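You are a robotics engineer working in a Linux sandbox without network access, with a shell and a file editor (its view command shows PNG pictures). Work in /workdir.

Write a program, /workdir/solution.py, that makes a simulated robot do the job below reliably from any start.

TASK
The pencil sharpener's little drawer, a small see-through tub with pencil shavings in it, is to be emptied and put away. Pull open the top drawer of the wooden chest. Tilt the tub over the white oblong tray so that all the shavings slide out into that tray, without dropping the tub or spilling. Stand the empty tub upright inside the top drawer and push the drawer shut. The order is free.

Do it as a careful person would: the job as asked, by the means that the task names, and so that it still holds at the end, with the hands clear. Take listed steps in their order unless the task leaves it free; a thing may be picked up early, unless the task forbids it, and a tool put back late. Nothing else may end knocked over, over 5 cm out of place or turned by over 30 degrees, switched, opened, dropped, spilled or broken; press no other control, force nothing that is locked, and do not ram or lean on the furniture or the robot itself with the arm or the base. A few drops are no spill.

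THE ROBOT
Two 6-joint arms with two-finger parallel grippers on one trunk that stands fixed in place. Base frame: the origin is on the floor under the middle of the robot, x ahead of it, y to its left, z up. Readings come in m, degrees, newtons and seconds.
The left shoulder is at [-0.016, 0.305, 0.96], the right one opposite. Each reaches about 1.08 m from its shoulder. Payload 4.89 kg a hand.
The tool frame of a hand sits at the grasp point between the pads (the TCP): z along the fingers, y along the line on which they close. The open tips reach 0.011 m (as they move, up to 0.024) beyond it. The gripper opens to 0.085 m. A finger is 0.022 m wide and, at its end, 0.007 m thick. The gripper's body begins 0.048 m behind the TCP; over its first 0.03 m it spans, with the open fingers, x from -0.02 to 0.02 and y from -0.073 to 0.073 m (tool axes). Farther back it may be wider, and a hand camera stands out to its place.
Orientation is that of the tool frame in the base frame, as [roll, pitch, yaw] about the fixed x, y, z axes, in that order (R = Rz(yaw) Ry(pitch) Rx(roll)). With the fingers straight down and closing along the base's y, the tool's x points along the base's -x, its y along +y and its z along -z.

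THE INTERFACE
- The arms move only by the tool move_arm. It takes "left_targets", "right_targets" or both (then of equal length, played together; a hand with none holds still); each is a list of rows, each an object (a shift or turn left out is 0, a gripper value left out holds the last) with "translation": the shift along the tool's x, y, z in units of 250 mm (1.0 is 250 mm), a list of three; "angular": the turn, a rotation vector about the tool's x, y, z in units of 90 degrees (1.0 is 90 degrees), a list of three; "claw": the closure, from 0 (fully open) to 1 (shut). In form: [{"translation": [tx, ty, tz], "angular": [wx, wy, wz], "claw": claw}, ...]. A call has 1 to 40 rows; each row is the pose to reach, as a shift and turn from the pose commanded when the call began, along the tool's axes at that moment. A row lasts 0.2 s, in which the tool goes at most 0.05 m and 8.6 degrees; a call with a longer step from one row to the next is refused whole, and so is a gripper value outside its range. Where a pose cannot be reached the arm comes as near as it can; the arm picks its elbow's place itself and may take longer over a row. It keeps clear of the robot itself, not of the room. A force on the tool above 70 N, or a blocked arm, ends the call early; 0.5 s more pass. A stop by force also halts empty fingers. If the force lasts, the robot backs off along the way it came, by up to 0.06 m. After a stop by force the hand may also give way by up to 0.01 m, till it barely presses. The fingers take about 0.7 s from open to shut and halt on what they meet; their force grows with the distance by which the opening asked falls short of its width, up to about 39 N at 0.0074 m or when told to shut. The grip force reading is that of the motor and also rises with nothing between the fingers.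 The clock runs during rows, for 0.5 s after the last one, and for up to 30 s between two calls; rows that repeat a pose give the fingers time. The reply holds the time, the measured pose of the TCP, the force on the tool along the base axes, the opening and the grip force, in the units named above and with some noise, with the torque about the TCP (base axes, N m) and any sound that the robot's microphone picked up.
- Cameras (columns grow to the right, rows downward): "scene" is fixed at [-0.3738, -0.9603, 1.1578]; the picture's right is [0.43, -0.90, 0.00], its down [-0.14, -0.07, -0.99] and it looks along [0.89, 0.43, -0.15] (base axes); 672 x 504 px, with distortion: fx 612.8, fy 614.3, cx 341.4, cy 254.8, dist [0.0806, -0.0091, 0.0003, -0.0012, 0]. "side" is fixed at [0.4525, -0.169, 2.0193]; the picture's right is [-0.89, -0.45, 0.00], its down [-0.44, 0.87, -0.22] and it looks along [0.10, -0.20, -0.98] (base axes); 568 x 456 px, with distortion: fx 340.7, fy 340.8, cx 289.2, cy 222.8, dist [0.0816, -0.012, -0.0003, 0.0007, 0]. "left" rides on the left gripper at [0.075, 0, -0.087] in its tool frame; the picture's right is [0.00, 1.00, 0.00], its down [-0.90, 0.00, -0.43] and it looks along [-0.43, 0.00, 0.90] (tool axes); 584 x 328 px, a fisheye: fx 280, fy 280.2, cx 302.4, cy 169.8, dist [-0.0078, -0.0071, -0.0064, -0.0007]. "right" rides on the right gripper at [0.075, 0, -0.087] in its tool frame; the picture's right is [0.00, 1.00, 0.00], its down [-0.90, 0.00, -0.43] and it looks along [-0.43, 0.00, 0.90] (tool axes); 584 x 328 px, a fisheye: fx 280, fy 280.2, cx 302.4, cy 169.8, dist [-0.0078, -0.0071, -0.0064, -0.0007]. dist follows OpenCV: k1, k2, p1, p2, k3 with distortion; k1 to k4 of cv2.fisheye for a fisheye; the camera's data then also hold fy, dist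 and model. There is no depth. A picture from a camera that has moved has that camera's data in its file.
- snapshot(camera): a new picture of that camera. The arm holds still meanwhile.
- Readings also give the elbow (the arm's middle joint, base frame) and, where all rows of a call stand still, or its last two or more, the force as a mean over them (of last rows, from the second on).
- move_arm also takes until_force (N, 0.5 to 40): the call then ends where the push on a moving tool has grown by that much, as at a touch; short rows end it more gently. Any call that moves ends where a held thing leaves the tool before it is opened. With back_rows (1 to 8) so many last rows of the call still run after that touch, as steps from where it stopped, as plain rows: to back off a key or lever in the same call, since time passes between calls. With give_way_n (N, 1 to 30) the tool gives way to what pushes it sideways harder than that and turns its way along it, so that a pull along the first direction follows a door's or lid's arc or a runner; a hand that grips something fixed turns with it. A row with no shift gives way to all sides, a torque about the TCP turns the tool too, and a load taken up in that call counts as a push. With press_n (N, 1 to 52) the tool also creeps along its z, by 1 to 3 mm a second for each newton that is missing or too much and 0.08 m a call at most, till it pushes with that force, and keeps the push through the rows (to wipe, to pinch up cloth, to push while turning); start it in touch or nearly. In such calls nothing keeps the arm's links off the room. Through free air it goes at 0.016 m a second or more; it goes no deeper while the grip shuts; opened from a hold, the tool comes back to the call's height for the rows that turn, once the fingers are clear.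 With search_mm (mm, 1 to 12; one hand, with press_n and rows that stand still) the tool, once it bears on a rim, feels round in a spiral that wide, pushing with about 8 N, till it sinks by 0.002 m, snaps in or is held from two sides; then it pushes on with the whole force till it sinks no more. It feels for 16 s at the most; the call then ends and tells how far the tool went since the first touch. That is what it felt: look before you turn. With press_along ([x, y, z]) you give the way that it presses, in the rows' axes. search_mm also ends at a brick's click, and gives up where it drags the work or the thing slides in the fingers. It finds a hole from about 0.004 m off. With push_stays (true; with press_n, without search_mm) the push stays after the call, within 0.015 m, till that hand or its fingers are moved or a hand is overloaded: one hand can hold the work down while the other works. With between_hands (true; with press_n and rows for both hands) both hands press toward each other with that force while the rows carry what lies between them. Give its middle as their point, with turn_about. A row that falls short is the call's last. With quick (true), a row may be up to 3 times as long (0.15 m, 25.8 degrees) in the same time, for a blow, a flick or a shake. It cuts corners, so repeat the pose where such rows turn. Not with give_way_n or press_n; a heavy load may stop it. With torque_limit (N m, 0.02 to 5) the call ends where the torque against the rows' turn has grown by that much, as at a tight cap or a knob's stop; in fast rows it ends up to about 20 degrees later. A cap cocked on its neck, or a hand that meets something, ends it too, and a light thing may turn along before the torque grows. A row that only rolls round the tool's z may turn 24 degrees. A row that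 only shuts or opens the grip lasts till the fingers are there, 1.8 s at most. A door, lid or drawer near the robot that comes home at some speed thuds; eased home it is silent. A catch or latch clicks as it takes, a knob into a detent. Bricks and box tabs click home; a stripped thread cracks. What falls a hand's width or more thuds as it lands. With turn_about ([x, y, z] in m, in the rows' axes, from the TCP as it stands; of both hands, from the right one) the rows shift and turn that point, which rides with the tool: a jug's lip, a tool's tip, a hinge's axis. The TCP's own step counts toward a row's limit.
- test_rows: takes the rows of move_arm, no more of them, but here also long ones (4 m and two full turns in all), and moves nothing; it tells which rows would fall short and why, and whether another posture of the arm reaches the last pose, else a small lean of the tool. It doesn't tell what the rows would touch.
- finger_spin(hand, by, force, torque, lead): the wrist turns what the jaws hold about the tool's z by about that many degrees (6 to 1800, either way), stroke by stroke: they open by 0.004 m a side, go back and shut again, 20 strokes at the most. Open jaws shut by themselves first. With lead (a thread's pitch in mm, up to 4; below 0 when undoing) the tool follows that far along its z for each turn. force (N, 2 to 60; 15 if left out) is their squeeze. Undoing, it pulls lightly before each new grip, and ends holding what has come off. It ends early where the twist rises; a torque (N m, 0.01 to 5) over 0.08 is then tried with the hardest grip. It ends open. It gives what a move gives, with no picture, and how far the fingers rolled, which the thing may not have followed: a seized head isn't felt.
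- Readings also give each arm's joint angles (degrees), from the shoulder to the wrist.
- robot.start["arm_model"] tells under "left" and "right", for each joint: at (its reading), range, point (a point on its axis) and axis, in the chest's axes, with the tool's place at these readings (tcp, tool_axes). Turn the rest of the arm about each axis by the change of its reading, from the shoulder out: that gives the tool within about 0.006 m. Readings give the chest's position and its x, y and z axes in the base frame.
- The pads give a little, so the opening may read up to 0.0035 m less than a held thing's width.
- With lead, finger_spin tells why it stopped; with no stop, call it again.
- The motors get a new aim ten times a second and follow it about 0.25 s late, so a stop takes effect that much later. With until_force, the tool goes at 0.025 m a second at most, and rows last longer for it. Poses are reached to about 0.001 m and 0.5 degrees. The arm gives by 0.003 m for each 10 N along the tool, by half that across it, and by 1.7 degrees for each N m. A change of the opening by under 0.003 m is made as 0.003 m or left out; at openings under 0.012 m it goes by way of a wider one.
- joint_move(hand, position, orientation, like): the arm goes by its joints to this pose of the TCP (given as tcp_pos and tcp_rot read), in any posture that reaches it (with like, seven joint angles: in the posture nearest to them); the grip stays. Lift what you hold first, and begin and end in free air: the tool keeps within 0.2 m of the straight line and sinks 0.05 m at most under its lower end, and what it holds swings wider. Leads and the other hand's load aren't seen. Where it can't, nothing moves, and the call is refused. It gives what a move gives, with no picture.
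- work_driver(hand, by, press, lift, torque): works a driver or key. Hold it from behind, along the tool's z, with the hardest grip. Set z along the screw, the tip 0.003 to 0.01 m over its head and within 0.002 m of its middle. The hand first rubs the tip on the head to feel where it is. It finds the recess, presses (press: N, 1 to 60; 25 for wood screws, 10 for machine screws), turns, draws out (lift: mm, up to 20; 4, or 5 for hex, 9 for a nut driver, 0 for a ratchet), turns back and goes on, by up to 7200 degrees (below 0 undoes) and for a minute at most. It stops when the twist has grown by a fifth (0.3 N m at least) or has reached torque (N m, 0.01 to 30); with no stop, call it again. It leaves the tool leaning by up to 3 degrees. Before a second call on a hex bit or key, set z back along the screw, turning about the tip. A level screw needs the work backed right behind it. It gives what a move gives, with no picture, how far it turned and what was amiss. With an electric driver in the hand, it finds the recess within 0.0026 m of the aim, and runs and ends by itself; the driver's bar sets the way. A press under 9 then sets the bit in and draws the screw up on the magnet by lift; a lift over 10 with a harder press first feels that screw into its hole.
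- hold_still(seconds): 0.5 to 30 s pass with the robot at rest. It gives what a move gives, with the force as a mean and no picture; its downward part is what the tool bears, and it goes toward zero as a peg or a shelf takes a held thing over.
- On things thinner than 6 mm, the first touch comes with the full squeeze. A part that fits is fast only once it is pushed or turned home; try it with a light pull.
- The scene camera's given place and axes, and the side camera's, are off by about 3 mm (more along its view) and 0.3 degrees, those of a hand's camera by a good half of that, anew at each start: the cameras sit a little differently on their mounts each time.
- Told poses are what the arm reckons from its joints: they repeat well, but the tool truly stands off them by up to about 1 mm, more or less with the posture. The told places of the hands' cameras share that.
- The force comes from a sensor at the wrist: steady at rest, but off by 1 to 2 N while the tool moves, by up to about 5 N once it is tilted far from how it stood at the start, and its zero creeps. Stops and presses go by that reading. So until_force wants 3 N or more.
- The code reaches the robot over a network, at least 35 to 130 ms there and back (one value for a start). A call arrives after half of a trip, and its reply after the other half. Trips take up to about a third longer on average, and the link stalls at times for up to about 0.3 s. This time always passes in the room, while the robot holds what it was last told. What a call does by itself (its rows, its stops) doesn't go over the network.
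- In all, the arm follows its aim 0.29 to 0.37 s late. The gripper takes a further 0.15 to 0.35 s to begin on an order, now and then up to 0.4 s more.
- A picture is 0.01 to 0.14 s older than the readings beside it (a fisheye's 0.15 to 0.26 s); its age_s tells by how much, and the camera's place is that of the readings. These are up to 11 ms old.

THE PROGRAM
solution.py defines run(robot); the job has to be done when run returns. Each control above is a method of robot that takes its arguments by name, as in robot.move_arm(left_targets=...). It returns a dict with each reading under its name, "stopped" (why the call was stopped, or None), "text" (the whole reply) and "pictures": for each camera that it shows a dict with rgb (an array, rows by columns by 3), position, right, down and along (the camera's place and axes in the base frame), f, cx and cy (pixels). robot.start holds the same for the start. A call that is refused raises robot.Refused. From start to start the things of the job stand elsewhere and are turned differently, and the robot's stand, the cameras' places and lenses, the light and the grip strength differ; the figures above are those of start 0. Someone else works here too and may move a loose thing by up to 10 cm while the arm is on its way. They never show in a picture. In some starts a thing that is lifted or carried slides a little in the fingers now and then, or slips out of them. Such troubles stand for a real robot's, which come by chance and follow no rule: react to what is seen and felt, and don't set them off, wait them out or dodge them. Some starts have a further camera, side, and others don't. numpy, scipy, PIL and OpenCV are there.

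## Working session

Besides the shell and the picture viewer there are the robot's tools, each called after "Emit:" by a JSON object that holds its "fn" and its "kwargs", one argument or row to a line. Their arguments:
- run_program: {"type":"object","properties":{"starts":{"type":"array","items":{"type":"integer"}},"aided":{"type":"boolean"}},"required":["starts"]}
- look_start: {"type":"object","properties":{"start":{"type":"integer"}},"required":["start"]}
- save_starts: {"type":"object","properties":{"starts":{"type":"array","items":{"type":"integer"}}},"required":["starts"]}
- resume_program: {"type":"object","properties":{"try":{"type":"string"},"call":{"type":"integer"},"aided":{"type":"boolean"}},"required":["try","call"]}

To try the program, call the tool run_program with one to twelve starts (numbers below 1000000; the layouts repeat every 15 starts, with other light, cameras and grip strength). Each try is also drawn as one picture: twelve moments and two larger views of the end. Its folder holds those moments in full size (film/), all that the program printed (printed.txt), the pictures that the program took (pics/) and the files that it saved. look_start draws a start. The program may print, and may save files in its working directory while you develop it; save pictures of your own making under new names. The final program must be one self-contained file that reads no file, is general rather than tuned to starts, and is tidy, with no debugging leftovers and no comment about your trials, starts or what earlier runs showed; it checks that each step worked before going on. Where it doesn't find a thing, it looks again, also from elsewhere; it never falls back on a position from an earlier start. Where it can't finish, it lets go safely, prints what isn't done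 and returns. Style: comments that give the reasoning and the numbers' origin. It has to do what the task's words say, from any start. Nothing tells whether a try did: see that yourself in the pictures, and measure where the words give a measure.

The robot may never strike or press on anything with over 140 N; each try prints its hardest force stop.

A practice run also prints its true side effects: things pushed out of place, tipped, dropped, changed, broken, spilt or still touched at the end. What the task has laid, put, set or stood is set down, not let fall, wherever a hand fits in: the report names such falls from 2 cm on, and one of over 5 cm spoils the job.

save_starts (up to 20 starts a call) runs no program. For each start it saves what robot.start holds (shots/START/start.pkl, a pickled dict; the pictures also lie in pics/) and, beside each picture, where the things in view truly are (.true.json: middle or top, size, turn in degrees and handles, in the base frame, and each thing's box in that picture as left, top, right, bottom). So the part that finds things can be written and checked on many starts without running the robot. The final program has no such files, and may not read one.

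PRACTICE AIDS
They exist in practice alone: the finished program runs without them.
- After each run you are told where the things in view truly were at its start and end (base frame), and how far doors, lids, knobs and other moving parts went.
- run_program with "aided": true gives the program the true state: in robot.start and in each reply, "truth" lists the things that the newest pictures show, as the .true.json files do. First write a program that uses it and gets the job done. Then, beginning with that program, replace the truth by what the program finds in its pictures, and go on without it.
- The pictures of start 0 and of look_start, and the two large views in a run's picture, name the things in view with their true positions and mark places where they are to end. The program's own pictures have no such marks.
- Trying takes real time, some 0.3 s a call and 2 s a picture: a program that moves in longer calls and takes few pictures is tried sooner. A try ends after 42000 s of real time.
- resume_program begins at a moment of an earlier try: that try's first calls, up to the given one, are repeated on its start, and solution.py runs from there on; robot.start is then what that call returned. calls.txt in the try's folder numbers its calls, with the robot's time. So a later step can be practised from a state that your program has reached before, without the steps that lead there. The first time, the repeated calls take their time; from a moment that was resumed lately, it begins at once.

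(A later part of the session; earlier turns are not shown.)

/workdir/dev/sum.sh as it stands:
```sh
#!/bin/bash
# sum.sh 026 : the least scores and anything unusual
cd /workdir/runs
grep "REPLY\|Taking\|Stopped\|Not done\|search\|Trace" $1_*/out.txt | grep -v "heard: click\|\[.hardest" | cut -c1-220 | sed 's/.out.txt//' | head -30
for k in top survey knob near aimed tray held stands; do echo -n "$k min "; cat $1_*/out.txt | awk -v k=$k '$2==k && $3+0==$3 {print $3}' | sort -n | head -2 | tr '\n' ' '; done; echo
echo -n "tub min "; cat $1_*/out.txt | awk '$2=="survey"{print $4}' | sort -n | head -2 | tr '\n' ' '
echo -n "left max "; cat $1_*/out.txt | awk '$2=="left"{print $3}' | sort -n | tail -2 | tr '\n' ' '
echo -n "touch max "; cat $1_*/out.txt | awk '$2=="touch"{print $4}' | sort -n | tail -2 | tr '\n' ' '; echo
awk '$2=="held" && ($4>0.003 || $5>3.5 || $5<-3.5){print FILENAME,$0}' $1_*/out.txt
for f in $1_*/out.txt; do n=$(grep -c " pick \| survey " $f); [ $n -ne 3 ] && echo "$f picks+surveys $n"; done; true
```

Emit:
{"fn": "run_program", "kwargs": {
  "starts": [152,153,154,155,156,157,159,162,163,164,165,166]
}}

```text
start 152: the program ran to its end; ended at 154 s after 59 calls; force stops 0; side effects: none; picture: runs/028_start152/film.png
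truly, at the start (base frame, m): top chest drawer middle [0.923, 0.15, 0.734], slid to 0.0 (shut 0.0, open 0.343); shavings tub middle [1.051, -0.149, 0.86], turned 28.0 degrees; palette tray middle [0.882, 0.118, 0.848], turned 110.0 degrees
truly, at the end (base frame, m): top chest drawer middle [0.923, 0.15, 0.734], slid to 0.0 (shut 0.0, open 0.343); shavings tub middle [0.902, 0.392, 0.737], turned 105.0 degrees; palette tray middle [0.882, 0.118, 0.848], turned 110.0 degrees
truly, parts that move: top chest drawer slides from 0 (shut) to 343 (open) mm: 0 at the start, 0 to 293.4 on the way, 0 at the end; second chest drawer slides from 0 (shut) to 343 (open) mm: 0 at the start, 0 to 0 on the way, 0 at the end; third chest drawer slides from 0 (shut) to 343 (open) mm: -0 at the start, -0 to -0 on the way, -0 at the end
The tub is emptied and stands in the shut drawer.

start 153: the program ran to its end; ended at 158 s after 59 calls; force stops 0; side effects: none; picture: runs/028_start153/film.png
truly, at the start (base frame, m): top chest drawer middle [0.923, 0.1, 0.734], slid to 0.0 (shut 0.0, open 0.343); shavings tub middle [1.048, -0.094, 0.86], turned 104.0 degrees; palette tray middle [0.872, -0.201, 0.848], turned -13.0 degrees
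truly, at the end (base frame, m): top chest drawer middle [0.923, 0.1, 0.734], slid to 0.0 (shut 0.0, open 0.343); shavings tub middle [0.901, 0.345, 0.737], turned -168.0 degrees; palette tray middle [0.872, -0.201, 0.848], turned -13.0 degrees
truly, parts that move: top chest drawer slides from 0 (shut) to 343 (open) mm: 0 at the start, 0 to 296.2 on the way, 0 at the end; second chest drawer slides from 0 (shut) to 343 (open) mm: 0 at the start, 0 to 0 on the way, 0 at the end; third chest drawer slides from 0 (shut) to 343 (open) mm: -0 at the start, -0 to -0 on the way, -0 at the end; pencil tin lid turns from 0 (shut) to 104 (open) degrees: 104 at the start, 104 to 104 on the way, 104 at the end
The tub is emptied and stands in the shut drawer.

start 154: the program ran to its end; ended at 159 s after 60 calls; force stops 0; side effects: none; picture: runs/028_start154/film.png
truly, at the start (base frame, m): top chest drawer middle [0.873, 0.15, 0.734], slid to 0.0 (shut 0.0, open 0.343); shavings tub middle [0.951, -0.183, 0.86], turned -153.0 degrees; palette tray middle [1.044, 0.045, 0.848], turned 84.0 degrees
truly, at the end (base frame, m): top chest drawer middle [0.873, 0.15, 0.734], slid to 0.0 (shut 0.0, open 0.343); shavings tub middle [0.844, 0.392, 0.737], turned -76.0 degrees; palette tray middle [1.044, 0.045, 0.848], turned 84.0 degrees
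truly, parts that move: top chest drawer slides from 0 (shut) to 343 (open) mm: 0 at the start, 0 to 298.8 on the way, 0 at the end; second chest drawer slides from 0 (shut) to 343 (open) mm: 0 at the start, 0 to 0 on the way, 0 at the end; third chest drawer slides from 0 (shut) to 343 (open) mm: -0 at the start, -0 to -0 on the way, -0 at the end; pencil tin lid turns from 0 (shut) to 104 (open) degrees: 104 at the start, 104 to 104 on the way, 104 at the end
The tub is emptied and stands in the shut drawer.

start 155: the program ran to its end; ended at 143 s after 57 calls; force stops 0; side effects: none; picture: runs/028_start155/film.png
truly, at the start (base frame, m): top chest drawer middle [0.923, 0.1, 0.734], slid to 0.0 (shut 0.0, open 0.343); shavings tub middle [0.82, -0.239, 0.86], turned -156.0 degrees; palette tray middle [0.96, 0.015, 0.848], turned 15.0 degrees
truly, at the end (base frame, m): top chest drawer middle [0.923, 0.1, 0.734], slid to 0.0 (shut 0.0, open 0.343); shavings tub middle [0.967, 0.016, 0.737], turned -180.0 degrees; palette tray middle [0.96, 0.015, 0.848], turned 15.0 degrees
truly, parts that move: top chest drawer slides from 0 (shut) to 343 (open) mm: 0 at the start, 0 to 300 on the way, 0 at the end; second chest drawer slides from 0 (shut) to 343 (open) mm: 0 at the start, 0 to 0 on the way, 0 at the end; third chest drawer slides from 0 (shut) to 343 (open) mm: -0 at the start, -0 to -0 on the way, -0 at the end; pencil tin lid turns from 0 (shut) to 104 (open) degrees: 104 at the start, 104 to 104 on the way, 104 at the end
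The tub is emptied and stands in the shut drawer.

start 156: the program ran to its end; ended at 173 s after 69 calls; force stops 0; side effects: none; picture: runs/028_start156/film.png
truly, at the start (base frame, m): top chest drawer middle [0.873, 0.1, 0.734], slid to 0.0 (shut 0.0, open 0.343); shavings tub middle [0.894, -0.104, 0.86], turned -121.0 degrees; palette tray middle [0.893, 0.075, 0.848], turned -158.0 degrees
truly, at the end (base frame, m): top chest drawer middle [0.873, 0.1, 0.734], slid to 0.0 (shut 0.0, open 0.343); shavings tub middle [0.902, 0.044, 0.737], turned -179.0 degrees; palette tray middle [0.893, 0.075, 0.848], turned -158.0 degrees
truly, parts that move: top chest drawer slides from 0 (shut) to 343 (open) mm: 0 at the start, 0 to 289.9 on the way, 0 at the end; second chest drawer slides from 0 (shut) to 343 (open) mm: 0 at the start, 0 to 0 on the way, 0 at the end; third chest drawer slides from 0 (shut) to 343 (open) mm: -0 at the start, -0 to -0 on the way, -0 at the end
The tub is emptied and stands in the shut drawer.

start 157: the program ran to its end; ended at 155 s after 59 calls; force stops 0; side effects: none; picture: runs/028_start157/film.png
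truly, at the start (base frame, m): top chest drawer middle [0.823, 0.1, 0.734], slid to 0.0 (shut 0.0, open 0.343); shavings tub middle [1.029, -0.252, 0.86], turned 13.0 degrees; palette tray middle [0.9, 0.043, 0.848], turned 50.0 degrees
truly, at the end (base frame, m): top chest drawer middle [0.823, 0.1, 0.734], slid to 0.0 (shut 0.0, open 0.343); shavings tub middle [0.799, 0.313, 0.737], turned 106.0 degrees; palette tray middle [0.9, 0.043, 0.848], turned 50.0 degrees
truly, parts that move: top chest drawer slides from 0 (shut) to 343 (open) mm: 0 at the start, 0 to 281.3 on the way, 0 at the end; second chest drawer slides from 0 (shut) to 343 (open) mm: 0 at the start, 0 to 0 on the way, 0 at the end; third chest drawer slides from 0 (shut) to 343 (open) mm: -0 at the start, -0 to -0 on the way, -0 at the end
The tub is emptied and stands in the shut drawer.

start 159: the program ran to its end; ended at 158 s after 62 calls; force stops 0; side effects: none; picture: runs/028_start159/film.png
truly, at the start (base frame, m): top chest drawer middle [0.724, -0.582, 0.734], slid to 0.0 (shut 0.0, open 0.343); shavings tub middle [0.572, -0.791, 0.86], turned -34.0 degrees; palette tray middle [0.815, -0.718, 0.848], turned -1.0 degrees
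truly, at the end (base frame, m): top chest drawer middle [0.724, -0.582, 0.734], slid to -0.0 (shut 0.0, open 0.343); shavings tub middle [0.671, -0.627, 0.737], turned -46.0 degrees; palette tray middle [0.815, -0.718, 0.848], turned -1.0 degrees
truly, parts that move: top chest drawer slides from 0 (shut) to 343 (open) mm: 0 at the start, 0 to 239.8 on the way, -0 at the end; second chest drawer slides from 0 (shut) to 343 (open) mm: 0 at the start, 0 to 0 on the way, 0 at the end; third chest drawer slides from 0 (shut) to 343 (open) mm: -0 at the start, -0 to -0 on the way, -0 at the end
The tub is emptied and stands in the shut drawer.

start 162: the program ran to its end; ended at 156 s after 59 calls; force stops 0; side effects: none; picture: runs/028_start162/film.png
truly, at the start (base frame, m): top chest drawer middle [0.823, 0.1, 0.734], slid to 0.0 (shut 0.0, open 0.343); shavings tub middle [0.79, -0.069, 0.86], turned 61.0 degrees; palette tray middle [0.972, -0.147, 0.848], turned 104.0 degrees; paper tray middle [0.89, 0.319, 0.872], turned -90.0 degrees
truly, at the end (base frame, m): top chest drawer middle [0.823, 0.1, 0.734], slid to 0.0 (shut 0.0, open 0.343); shavings tub middle [0.872, 0.034, 0.737], turned 60.0 degrees; palette tray middle [0.972, -0.147, 0.848], turned 104.0 degrees
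truly, parts that move: top chest drawer slides from 0 (shut) to 343 (open) mm: 0 at the start, 0 to 296.6 on the way, 0 at the end; second chest drawer slides from 0 (shut) to 343 (open) mm: 0 at the start, 0 to 0 on the way, 0 at the end; third chest drawer slides from 0 (shut) to 343 (open) mm: -0 at the start, -0 to -0 on the way, -0 at the end
The tub is emptied and stands in the shut drawer.

start 163: the program ran to its end; ended at 134 s after 56 calls; force stops 0; side effects: none; picture: runs/028_start163/film.png
truly, at the start (base frame, m): top chest drawer middle [0.823, 0.1, 0.734], slid to 0.0 (shut 0.0, open 0.343); shavings tub middle [0.801, -0.136, 0.86], turned 176.0 degrees; palette tray middle [0.949, 0.045, 0.848], turned -37.0 degrees
truly, at the end (base frame, m): top chest drawer middle [0.823, 0.1, 0.734], slid to -0.0 (shut 0.0, open 0.343); shavings tub middle [0.801, 0.351, 0.737], turned -165.0 degrees; palette tray middle [0.949, 0.045, 0.848], turned -37.0 degrees
truly, parts that move: top chest drawer slides from 0 (shut) to 343 (open) mm: 0 at the start, 0 to 300 on the way, -0 at the end; second chest drawer slides from 0 (shut) to 343 (open) mm: 0 at the start, 0 to 0 on the way, 0 at the end; third chest drawer slides from 0 (shut) to 343 (open) mm: -0 at the start, -0 to -0 on the way, -0 at the end
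The tub is emptied and stands in the shut drawer.

start 164: the program ran to its end; ended at 150 s after 58 calls; force stops 0; side effects: none; picture: runs/028_start164/film.png
truly, at the start (base frame, m): top chest drawer middle [0.15, -0.973, 0.734], slid to 0.0 (shut 0.0, open 0.343); shavings tub middle [0.057, -0.866, 0.86], turned 101.0 degrees; palette tray middle [0.154, -1.128, 0.848], turned 86.0 degrees
truly, at the end (base frame, m): top chest drawer middle [0.15, -0.973, 0.734], slid to -0.0 (shut 0.0, open 0.343); shavings tub middle [0.322, -0.935, 0.737], turned -105.0 degrees; palette tray middle [0.154, -1.128, 0.848], turned 86.0 degrees
truly, parts that move: top chest drawer slides from 0 (shut) to 343 (open) mm: 0 at the start, 0 to 220 on the way, -0 at the end; second chest drawer slides from 0 (shut) to 343 (open) mm: 0 at the start, 0 to 0 on the way, 0 at the end; third chest drawer slides from 0 (shut) to 343 (open) mm: -0 at the start, -0 to -0 on the way, -0 at the end
The tub is emptied and stands in the shut drawer.

start 165: the program ran to its end; ended at 143 s after 56 calls; force stops 0; side effects: none; picture: runs/028_start165/film.png
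truly, at the start (base frame, m): top chest drawer middle [0.724, -0.582, 0.734], slid to 0.0 (shut 0.0, open 0.343); shavings tub middle [0.523, -0.851, 0.86], turned 163.0 degrees; palette tray middle [0.815, -0.707, 0.848], turned -67.0 degrees
truly, at the end (base frame, m): top chest drawer middle [0.724, -0.582, 0.734], slid to 0.0 (shut 0.0, open 0.343); shavings tub middle [0.819, -0.477, 0.737], turned -30.0 degrees; palette tray middle [0.815, -0.707, 0.848], turned -67.0 degrees
truly, parts that move: top chest drawer slides from 0 (shut) to 343 (open) mm: 0 at the start, 0 to 239 on the way, 0 at the end; second chest drawer slides from 0 (shut) to 343 (open) mm: 0 at the start, 0 to 0 on the way, 0 at the end; third chest drawer slides from 0 (shut) to 343 (open) mm: -0 at the start, -0 to -0 on the way, -0 at the end; pencil tin lid turns from 0 (shut) to 104 (open) degrees: 104 at the start, 104 to 104 on the way, 104 at the end
The tub is emptied and stands in the shut drawer.

start 166: the program ran to its end; ended at 167 s after 61 calls; force stops 0; side effects: none; picture: runs/028_start166/film.png
truly, at the start (base frame, m): top chest drawer middle [0.923, 0.1, 0.734], slid to 0.0 (shut 0.0, open 0.343); shavings tub middle [0.849, -0.213, 0.86], turned 56.0 degrees; palette tray middle [0.86, 0.0, 0.848], turned 76.0 degrees
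truly, at the end (base frame, m): top chest drawer middle [0.923, 0.1, 0.734], slid to 0.0 (shut 0.0, open 0.343); shavings tub middle [1.005, 0.244, 0.737], turned 61.0 degrees; palette tray middle [0.918, -0.032, 0.848], turned 76.0 degrees
truly, parts that move: top chest drawer slides from 0 (shut) to 343 (open) mm: 0 at the start, 0 to 299.4 on the way, 0 at the end; second chest drawer slides from 0 (shut) to 343 (open) mm: 0 at the start, 0 to 0 on the way, 0 at the end; third chest drawer slides from 0 (shut) to 343 (open) mm: -0 at the start, -0 to -0 on the way, -0 at the end
The tub is emptied and stands in the shut drawer.
```

```bash
cd /workdir && dev/sum.sh 028
```

```text
top min 0.320 0.363 survey min 0.736 0.765 knob min 0.449 0.484 near min 0.577 0.606 aimed min 0.619 0.850 tray min 0.715 0.717 held min 0.796 0.806 stands min 0.471 0.479 
tub min 0.368 0.374 left max 0.0013 0.0042 touch max 0.0023 0.0040 
028_start159/out.txt 87 held 0.806 0.0011 -5.184 0.077
028_start159/out.txt 93 held 0.957 0.0012 4.903 0.077
028_start159/out.txt 108 held 0.968 0.0007 4.505 0.077
028_start159/out.txt 119 held 0.891 0.0010 3.527 0.077
```

```bash
cd /workdir; ls; ls runs | tail -15; wc -l src/*.py; cat src/build.sh
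```

```text
dev
mont.py
pics
runs
shots
solution.py
src
start0
summ.py
view
zero.py
026_start150
026_start151
027_start144
028_start152
028_start153
028_start154
028_start155
028_start156
028_start157
028_start159
028_start162
028_start163
028_start164
028_start165
028_start166
  279 src/a_geo.py
  345 src/b_plan.py
  410 src/c_see.py
   87 src/d_arm.py
  378 src/e_job.py
 1499 total
#!/bin/sh
# build.sh dev | final
cd /workdir
if [ "$1" = final ]; then cat src/a_geo.py src/b_plan.py src/c_see.py src/d_arm.py src/e_job.py | grep -v "print('DBG" > solution.py
else cat src/a_geo.py src/b_plan.py src/c_see.py src/d_arm.py src/e_job.py dev/rec.py > solution.py; fi
python3 -c "import solution"
```

```bash
cd /workdir; cat src/e_job.py
```

```text
# ------------------------------------------------------------------- the job
class Retake(Trouble):
    """The tub is out of the hand too early, and has to be looked for and taken anew."""


def spread(frame, xs, ys, z):
    """Points all over a level oblong."""
    return apply(frame, np.column_stack(grid(np.linspace(*xs, 6), np.linspace(*ys, 6), [z])))


class Job:
    def __init__(self, robot):
        self.arms = Arms(robot)
        self.first = {}
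        for camera, picture in robot.start['pictures'].items():
            self.first[camera] = self.look(camera, picture)
        self.room = None
        self.pull = self.knob = None        # the plan for the drawer, and where its knob showed when shut
        self.side = self.grasp = None       # the arm that holds the tub, and how
        self.sighted = None                 # that grasp as its camera last showed it
        self.emptied = self.stowed = self.shut = False

    # ---- looking
    def look(self, camera, picture=None):
        picture = picture or self.arms.picture(camera)
        if camera in MIRROR:
            return HandView(picture, self.arms.tool(camera), self.arms.width(camera), self.first.get(camera))
        return View(picture, self.first.get(camera))

    def look_at(self, points, distance, toward=Z):
        """A picture of the points by the hand that gets there more easily."""
        arms, boxes, plans = self.arms, self.room.boxes(), []
        for side in MIRROR:
            cost, tool = plan_view(side, arms.joints(side), points, distance, boxes, toward)
            plans.append((cost + 0.7 * arms.resting(side), side, tool))
        cost, side, tool = min(plans, key=lambda plan: plan[0])
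        if tool is None:
            raise Trouble('neither hand gets to a place from which to look')
        arms.travel(side, tool, boxes)
        return self.look(side)

    def locate_chest(self):
        """Finds the chest roughly; if the first pictures won't do, the resting hands look round."""
        views = list(self.first.values())
        chest, share = find_chest(views)
        if share < 0.8:
            for side, spin in itertools.product(MIRROR, (-120, 0, 120)):
                self.arms.travel(side, arm_at(side, np.r_[REST[:5], spin])[0], [])
                views.append(self.look(side))
            chest, share = find_chest(views)
        if share < 0.5:
            raise Trouble('no picture shows the chest')
        self.room = Room(chest)

    def survey(self):
        """Looks down on each half of the top for the tray, the tub and what is in the way."""
        room = self.room
        for toward in ((0, 0, 1), (-0.5, 0, 1), (-0.3, -0.4, 1), (-0.3, 0.4, 1)):
            toward = room.chest[:3, :3] @ toward
            views = [self.look_at(spread(room.chest, (TOP_FRONT, TOP_BACK), ys, TOP_Z), 0.48, toward)
                     for ys in ((-TOP_HALF, 0.06), (-0.2, TOP_HALF))]
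            if self.knob is None:
                chest, share = fit(views, TOP_SHAPE, room.chest, (0.05, 0.02, 0.006), of_wood)
                print('DBG top', share, apart(chest, room.chest))
                if share < 0.2:         # half of its outline borders on more oak
                    self.room = room = Room(find_chest(list(self.first.values()) + views)[0])
                    continue
                room.chest = chest
            top = TopMap(views, room.chest)
            tray, tray_share = top.tray()
            tub, tub_share = top.tub(tray)
            print('DBG survey', tray_share, tub_share)
            if tray_share > 0.5 and tub_share > 0.24:       # at the top's edge they get 0.6 and 0.35
                room.tray, room.tub, room.clutter = tray, tub, top.clutter(tray, tub)
                return
        raise Trouble('found no tray, or no upright tub, on the chest')

    # ---- the drawer
    def hold_knob(self):
        arms, room = self.arms, self.room
        side, y, grasp, _ = self.pull
        arms.travel(side, room.drawer() @ grasp @ shift(-KNOB_STANDOFF * Z), room.boxes())
        if self.knob is None:
            knob, share = fit([self.look(side)], KNOB_SHAPE, room.chest @ shift([0, y, KNOB_Z]),
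                              (0.02, 0.008, 0.003), freedom=((Y, Z), ()))
            _, aside, height = place(inverse(room.chest) @ knob)
            print('DBG knob', share, aside - y, height - KNOB_Z)
            if share < 0.25 or abs(height - KNOB_Z) > 0.01:
                self.survey()
                return False
            room.chest, self.knob = room.chest @ shift((aside - y) * Y), knob
        tool = room.drawer() @ grasp
        arms.go(side, tool @ shift(-0.03 * Z), 0.02)
        arms.follow(side, tool, 0.01, until_force=8)
        arms.grip(side, 1)
        print('DBG knob grip', arms.width(side), arms.force(side))
        if abs(arms.width(side) - 2 * KNOB_RADIUS) > 0.005:
            self.release_knob()
            return False
        return True

    def release_knob(self):
        """Lets go, and reads from the knob's place in the picture how far the drawer stands open."""
        arms, room, side = self.arms, self.room, self.pull[0]
        arms.grip(side, 0)
        arms.go(side, arms.tool(side) @ shift(-KNOB_STANDOFF * Z))
        view = self.look(side)
        knob, share = fit([view], KNOB_SHAPE, self.knob @ shift(-room.opening * X),
                          (0.02, 0.008, 0.003), freedom=((Y, Z), ()))
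        if share < 0.25:
            raise Trouble('the knob is not where the hand let go of it')
        ray = place(knob) - view.place
        seen = view.place + ray * (self.knob[2, 3] - view.place[2]) / ray[2]
        opening = (place(self.knob) - seen) @ room.chest[:3, 0]
        print('DBG opening felt', room.opening, 'seen', opening, share)
        if abs(opening - room.opening) > 0.006:     # up to that the arm's own reckoning is better
            room.opening = max(opening, 0)

    def slide(self, opening, step, **options):
        side, room = self.pull[0], self.room
        before = self.arms.tool(side)
        stopped = self.arms.follow(side, shift((room.opening - opening) * room.chest[:3, 0]) @ before, step, **options)
        room.opening += (place(before) - place(self.arms.tool(side))) @ room.chest[:3, 0]
        return stopped

    def open_drawer(self):
        room = self.room
        self.pull = plan_pull(room)
        distance = self.pull[3]
        for _ in range(4):
            if self.hold_knob():
                # Slowly out of the catch; the hand gives way to the runners.
                if not self.slide(min(room.opening + 0.03, distance), 0.01, give_way_n=5):
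                    self.slide(distance, 0.015, give_way_n=5)
                self.release_knob()
            if room.opening > distance - 0.015:
                inside = spread(room.drawer(), (INSIDE_X, room.opening), (-INSIDE_HALF, INSIDE_HALF), DRAWER_FLOOR)
                room.contents = drawer_contents(self.look_at(inside, 0.48), room)
                return
        raise Trouble('the drawer came out only %.2f m' % room.opening)

    def shut_drawer(self):
        room = self.room
        for _ in range(4):
            if self.hold_knob():
                # Gently, so that the tub stays upright, and the last bit by feel: into the catch.
                if room.opening < 0.04 or not self.slide(0.03, 0.015, give_way_n=5):
                    for force in (20, 40):
                        self.slide(-0.015, 0.004, until_force=force)
                        print('DBG pushed', room.opening, self.arms.heard)
                        if 'click' in self.arms.heard:
                            break
                self.release_knob()
            if room.opening < 0.003:
                self.shut = True
                return
        raise Trouble('the drawer stays open by %.3f m' % room.opening)

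    # ---- the tub
    def take_tub(self):
        arms, room = self.arms, self.room
        for _ in range(6):
            _, side, grasp = plan_pick(room)
            if side is None:
                raise Trouble('neither arm can both take the tub and tilt it over the tray')
            print('DBG pick', _, side, heading(grasp), lean(grasp))
            arms.travel(side, approach(plan_take(side, grasp, room)[1])[0], room.boxes())
            view = self.look(side)
            tub, share = best_of(fit([view], TUB_SHAPE, room.tub @ turn(Z, angle), (0.015, 0.005, 0.002), of_tub)
                                 for angle in (0, 90, 180, 270))
            far, angle = apart(tub, room.tub)
            print('DBG near', share, far, angle)
            # An outline that only partly lies on the tub scores up to 0.46.
            if share < (0.35 if far < 0.012 and (angle + 5) % 90 < 10 else 0.52):
                self.survey()
                continue
            room.tub = tub
            tool = plan_take(side, grasp, room)[1]
            if far > 0.02 or angle > 10 or tool is None:
                continue
            arms.go(side, approach(tool)[:2], 0.02)
            stopped = arms.follow(side, tool, 0.01, until_force=6)
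            tub, share = fit([self.look(side)], TUB_SHAPE, tub, (0.008, 0.003), of_tub)
            print('DBG at', stopped, share, apart(tub, room.tub))
            if not stopped and share > 0.35 and apart(tub, room.tub)[0] < 0.008:
                arms.grip(side, 1)
                print('DBG grip', arms.width(side), arms.reading[side + '_grasp_force'])
                if 0.071 < arms.width(side) < 0.083:
                    self.side, self.grasp = side, grasp
                    self.sighted = seen_grasp(self.look(side), grasp)[0]
                    self.carry(lifted(self.held()) @ grasp, 0.01)
                    return
                arms.grip(side, 0)
            arms.go(side, approach(tool)[0], 0.02)
            self.survey()
        raise Trouble('got no grip on the tub')

    def held(self):
        return self.arms.tool(self.side) @ inverse(self.grasp)

    def carry(self, tools, *pace, **options):
        """Takes the hand with the tub through these poses; tells whether it stopped at a touch that was asked for."""
        stopped = self.arms.follow(self.side, tools, *pace, **options)
        if stopped:
            self.arms.wait(0.5)     # jaws that have lost the tub are still shutting
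        self.check_hold()
        if stopped and not options:
            raise Trouble('the arm with the tub stopped: ' + stopped)
        return bool(stopped) and 'blocked' not in stopped

    def check_hold(self):
        if self.arms.width(self.side) < 2 * TUB_Y - 0.005:
            self.grasp = None
            raise Retake('it slipped out of the jaws')

    def has_slid(self, view):
        """Whether the tub has moved between the pads; the grasp is then brought up to date."""
        sighted, share = seen_grasp(view, self.sighted)
        # Flat pads only let it shift along them and swivel; all else is the fit's scatter.
        before, after = (apply(inverse(grasp), [TUB_HEIGHT * Z])[0] * (X + Z) for grasp in (self.sighted, sighted))
        swivel = Rotation.from_matrix((inverse(sighted) @ self.sighted)[:3, :3]).as_rotvec(degrees=True)[1]
        print('DBG held', share, np.linalg.norm(after - before), swivel, self.arms.width(self.side))
        if share < 0.6 or (np.linalg.norm(after - before) < 0.004 and abs(swivel) < 5):
            return False
        slide = inverse(shift(after) @ turn(Y, swivel) @ shift(-before))
        self.grasp, self.sighted = self.grasp @ slide, self.sighted @ slide
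        return True

    def tray_has_moved(self, view):
        room = self.room
        view.without(self.held(), HELD_TUB)
        # The true outline scores 0.6 and more; one that shares a single side with it, up to 0.5.
        tray, share = fit([view], TRAY_SHAPE, room.tray, (0.015, 0.006, 0.003), of_tray, least=25)
        print('DBG tray', share, apart(tray, room.tray))
        if share < 0.65:
            tray, share = best_of([(tray, share + 0.1), TopMap([view], room.chest).tray()])
            print('DBG tray search', share, apart(tray, room.tray))
        if share < 0.58:
            self.put_back()
            raise Retake('the tray is no longer in sight')
        far, angle = apart(tray, room.tray)
        if far < 0.008 and min(angle, 180 - angle) < 5:
            return False
        room.tray = tray
        return True

    def reach_tray(self):
        """Brings the tub over the tray; gives the tilts and tool poses of a pour that suits what shows there."""
        for _ in range(6):
            plans = (plan_pour(self.side, self.grasp, self.held(), self.room, last) for last in POUR_ENDS)
            _, way, tilts, tubs = next((plan for plan in plans if plan[1] is not None), [None] * 4)
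            if way is None:
                self.put_back()
                raise Retake('with this grip it cannot be tilted over the tray')
            print('DBG pour', _, tilts[-1])
            self.carry(way @ self.grasp, 0.025, 6)
            view = self.look(self.side)
            if not self.has_slid(view) | self.tray_has_moved(view):
                return tilts, tubs @ self.grasp
        raise Trouble('the tub or the tray keeps moving')

    def still_aimed(self):
        """A last look, with the tub half tilted, at the grasp and at the tray."""
        view = self.look(self.side).without(self.held(), HELD_TUB)
        share = fit([view], TRAY_SHAPE, self.room.tray, (0.01, 0.004), of_tray, least=20)[1]
        print('DBG aimed', share)
        return not (self.has_slid(view) or 0 < share < 0.35)

    def pour(self):
        arms, side = self.arms, self.side
        for attempt in range(4):
            tilts, tools = self.reach_tray()
            try:
                self.carry(tools[tilts <= 60], 0.02, 5)
                if self.still_aimed() or attempt > 1:
                    self.carry(tools[tilts > 60], 0.01, 2.5)    # slowly, so that they trickle
                    arms.wait(1.5)
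                    self.check_hold()
                    view = self.look(side)
                    self.has_slid(view)
                    print('DBG left', speckled(view, self.held()))
                    self.emptied = speckled(view, self.held()) < 0.03       # full it gives 0.7, glints 0.01
            finally:
                if self.grasp is not None:      # back upright, from as far as it got
                    self.carry(tools[apart(tools, arms.tool(side))[1].argmin()::-1], 0.03, 7)
            if self.emptied:
                return
        raise Trouble('shavings stay in the tub')

    def set_down(self, floor):
        """Lowers the tub by feel and, if it stands at that height, lets go; then lifts the hand again."""
        arms, side, above = self.arms, self.side, self.held()
        self.carry(at_height(above, floor + 0.03) @ self.grasp, 0.02)
        touched = self.carry(at_height(above, floor - 0.02) @ self.grasp, 0.004, until_force=4)
        print('DBG touch', touched, self.held()[2, 3] - floor)
        if abs(self.held()[2, 3] - floor) > 0.005:
            self.has_slid(self.look(side))
        if not touched or self.held()[2, 3] > floor + 0.008:
            self.carry(above @ self.grasp, 0.02)
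            return False
        self.room.tub, self.grasp = at_height(upright(self.held()), floor), None
        arms.grip(side, 0)
        arms.go(side, arms.tool(side) @ LETTING_GO, 0.01)
        arms.go(side, shift((above[2, 3] - floor) * Z) @ arms.tool(side))
        return True

    def put_back(self):
        way = plan_return(self.side, self.grasp, self.held(), self.room)
        if way is not None:
            self.carry(way @ self.grasp, 0.025, 6)
        if way is None or not self.set_down(TOP_Z):
            raise Trouble('found no place to put the tub back')

    def stow(self):
        room = self.room
        for attempt in range(6):
            _, way, tub = plan_stow(self.side, self.grasp, self.held(), room)
            print('DBG stow', _, len(room.contents))
            if way is None:
                self.put_back()
                raise Retake('with this grip it does not go into the drawer')
            self.carry(way @ self.grasp, 0.03, 7)
            if self.has_slid(self.look(self.side)) and attempt < 3:
                continue
            if self.set_down(DRAWER_FLOOR):
                tub, room.tub = room.tub, None
                self.stowed = (stands(self.look(self.side), tub)
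                               or stands(self.look_at(apply(tub, TUB_SHAPE[0]), 0.35), tub))
                return
            room.contents.append(box(tub, (-TUB_X, TUB_X), (-TUB_Y, TUB_Y), (0, 0.03)))     # something lies there
        raise Trouble("found no free place on the drawer's floor")

    # ---- all of it
    def work(self):
        self.locate_chest()
        self.survey()
        self.open_drawer()
        for _ in range(5):
            try:
                self.survey()       # things may have been moved in the meantime
                self.take_tub()
                if not self.emptied:
                    self.pour()
                self.stow()
                break
            except Retake as reason:
                print('Taking the tub anew:', reason)
                print('DBG', self.look(self.side))
                self.arms.follow(self.side, shift(0.05 * Z) @ self.arms.tool(self.side))
                self.arms.grip(self.side, 0)
        else:
            raise Trouble('the tub got away too often')
        self.shut_drawer()

    def withdraw(self):
        """Stands a tub that is still held on the top, opens the jaws and takes both hands away."""
        if self.grasp is not None:
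            self.put_back()
        for side in MIRROR:
            if self.arms.width(side) < 0.08:
                self.arms.grip(side, 0)
                self.arms.go(side, self.arms.tool(side) @ shift(-KNOB_STANDOFF * Z))
            self.arms.rest(side, self.room.boxes() if self.room else [])


def run(robot):
    job = Job(robot)
    for step in (job.work, job.withdraw):
        try:
            step()
        except (Trouble, robot.Refused) as trouble:
            print('Stopped:', trouble)
    parts = {'emptying the tub into the tray': job.emptied,
             'standing it upright in the top drawer': job.stowed,
             'pushing the drawer shut': job.shut}
    undone = [part for part, done in parts.items() if not done]
    print('Not done: ' + '; '.join(undone) if undone else 'The tub is emptied and stands in the shut drawer.')
```

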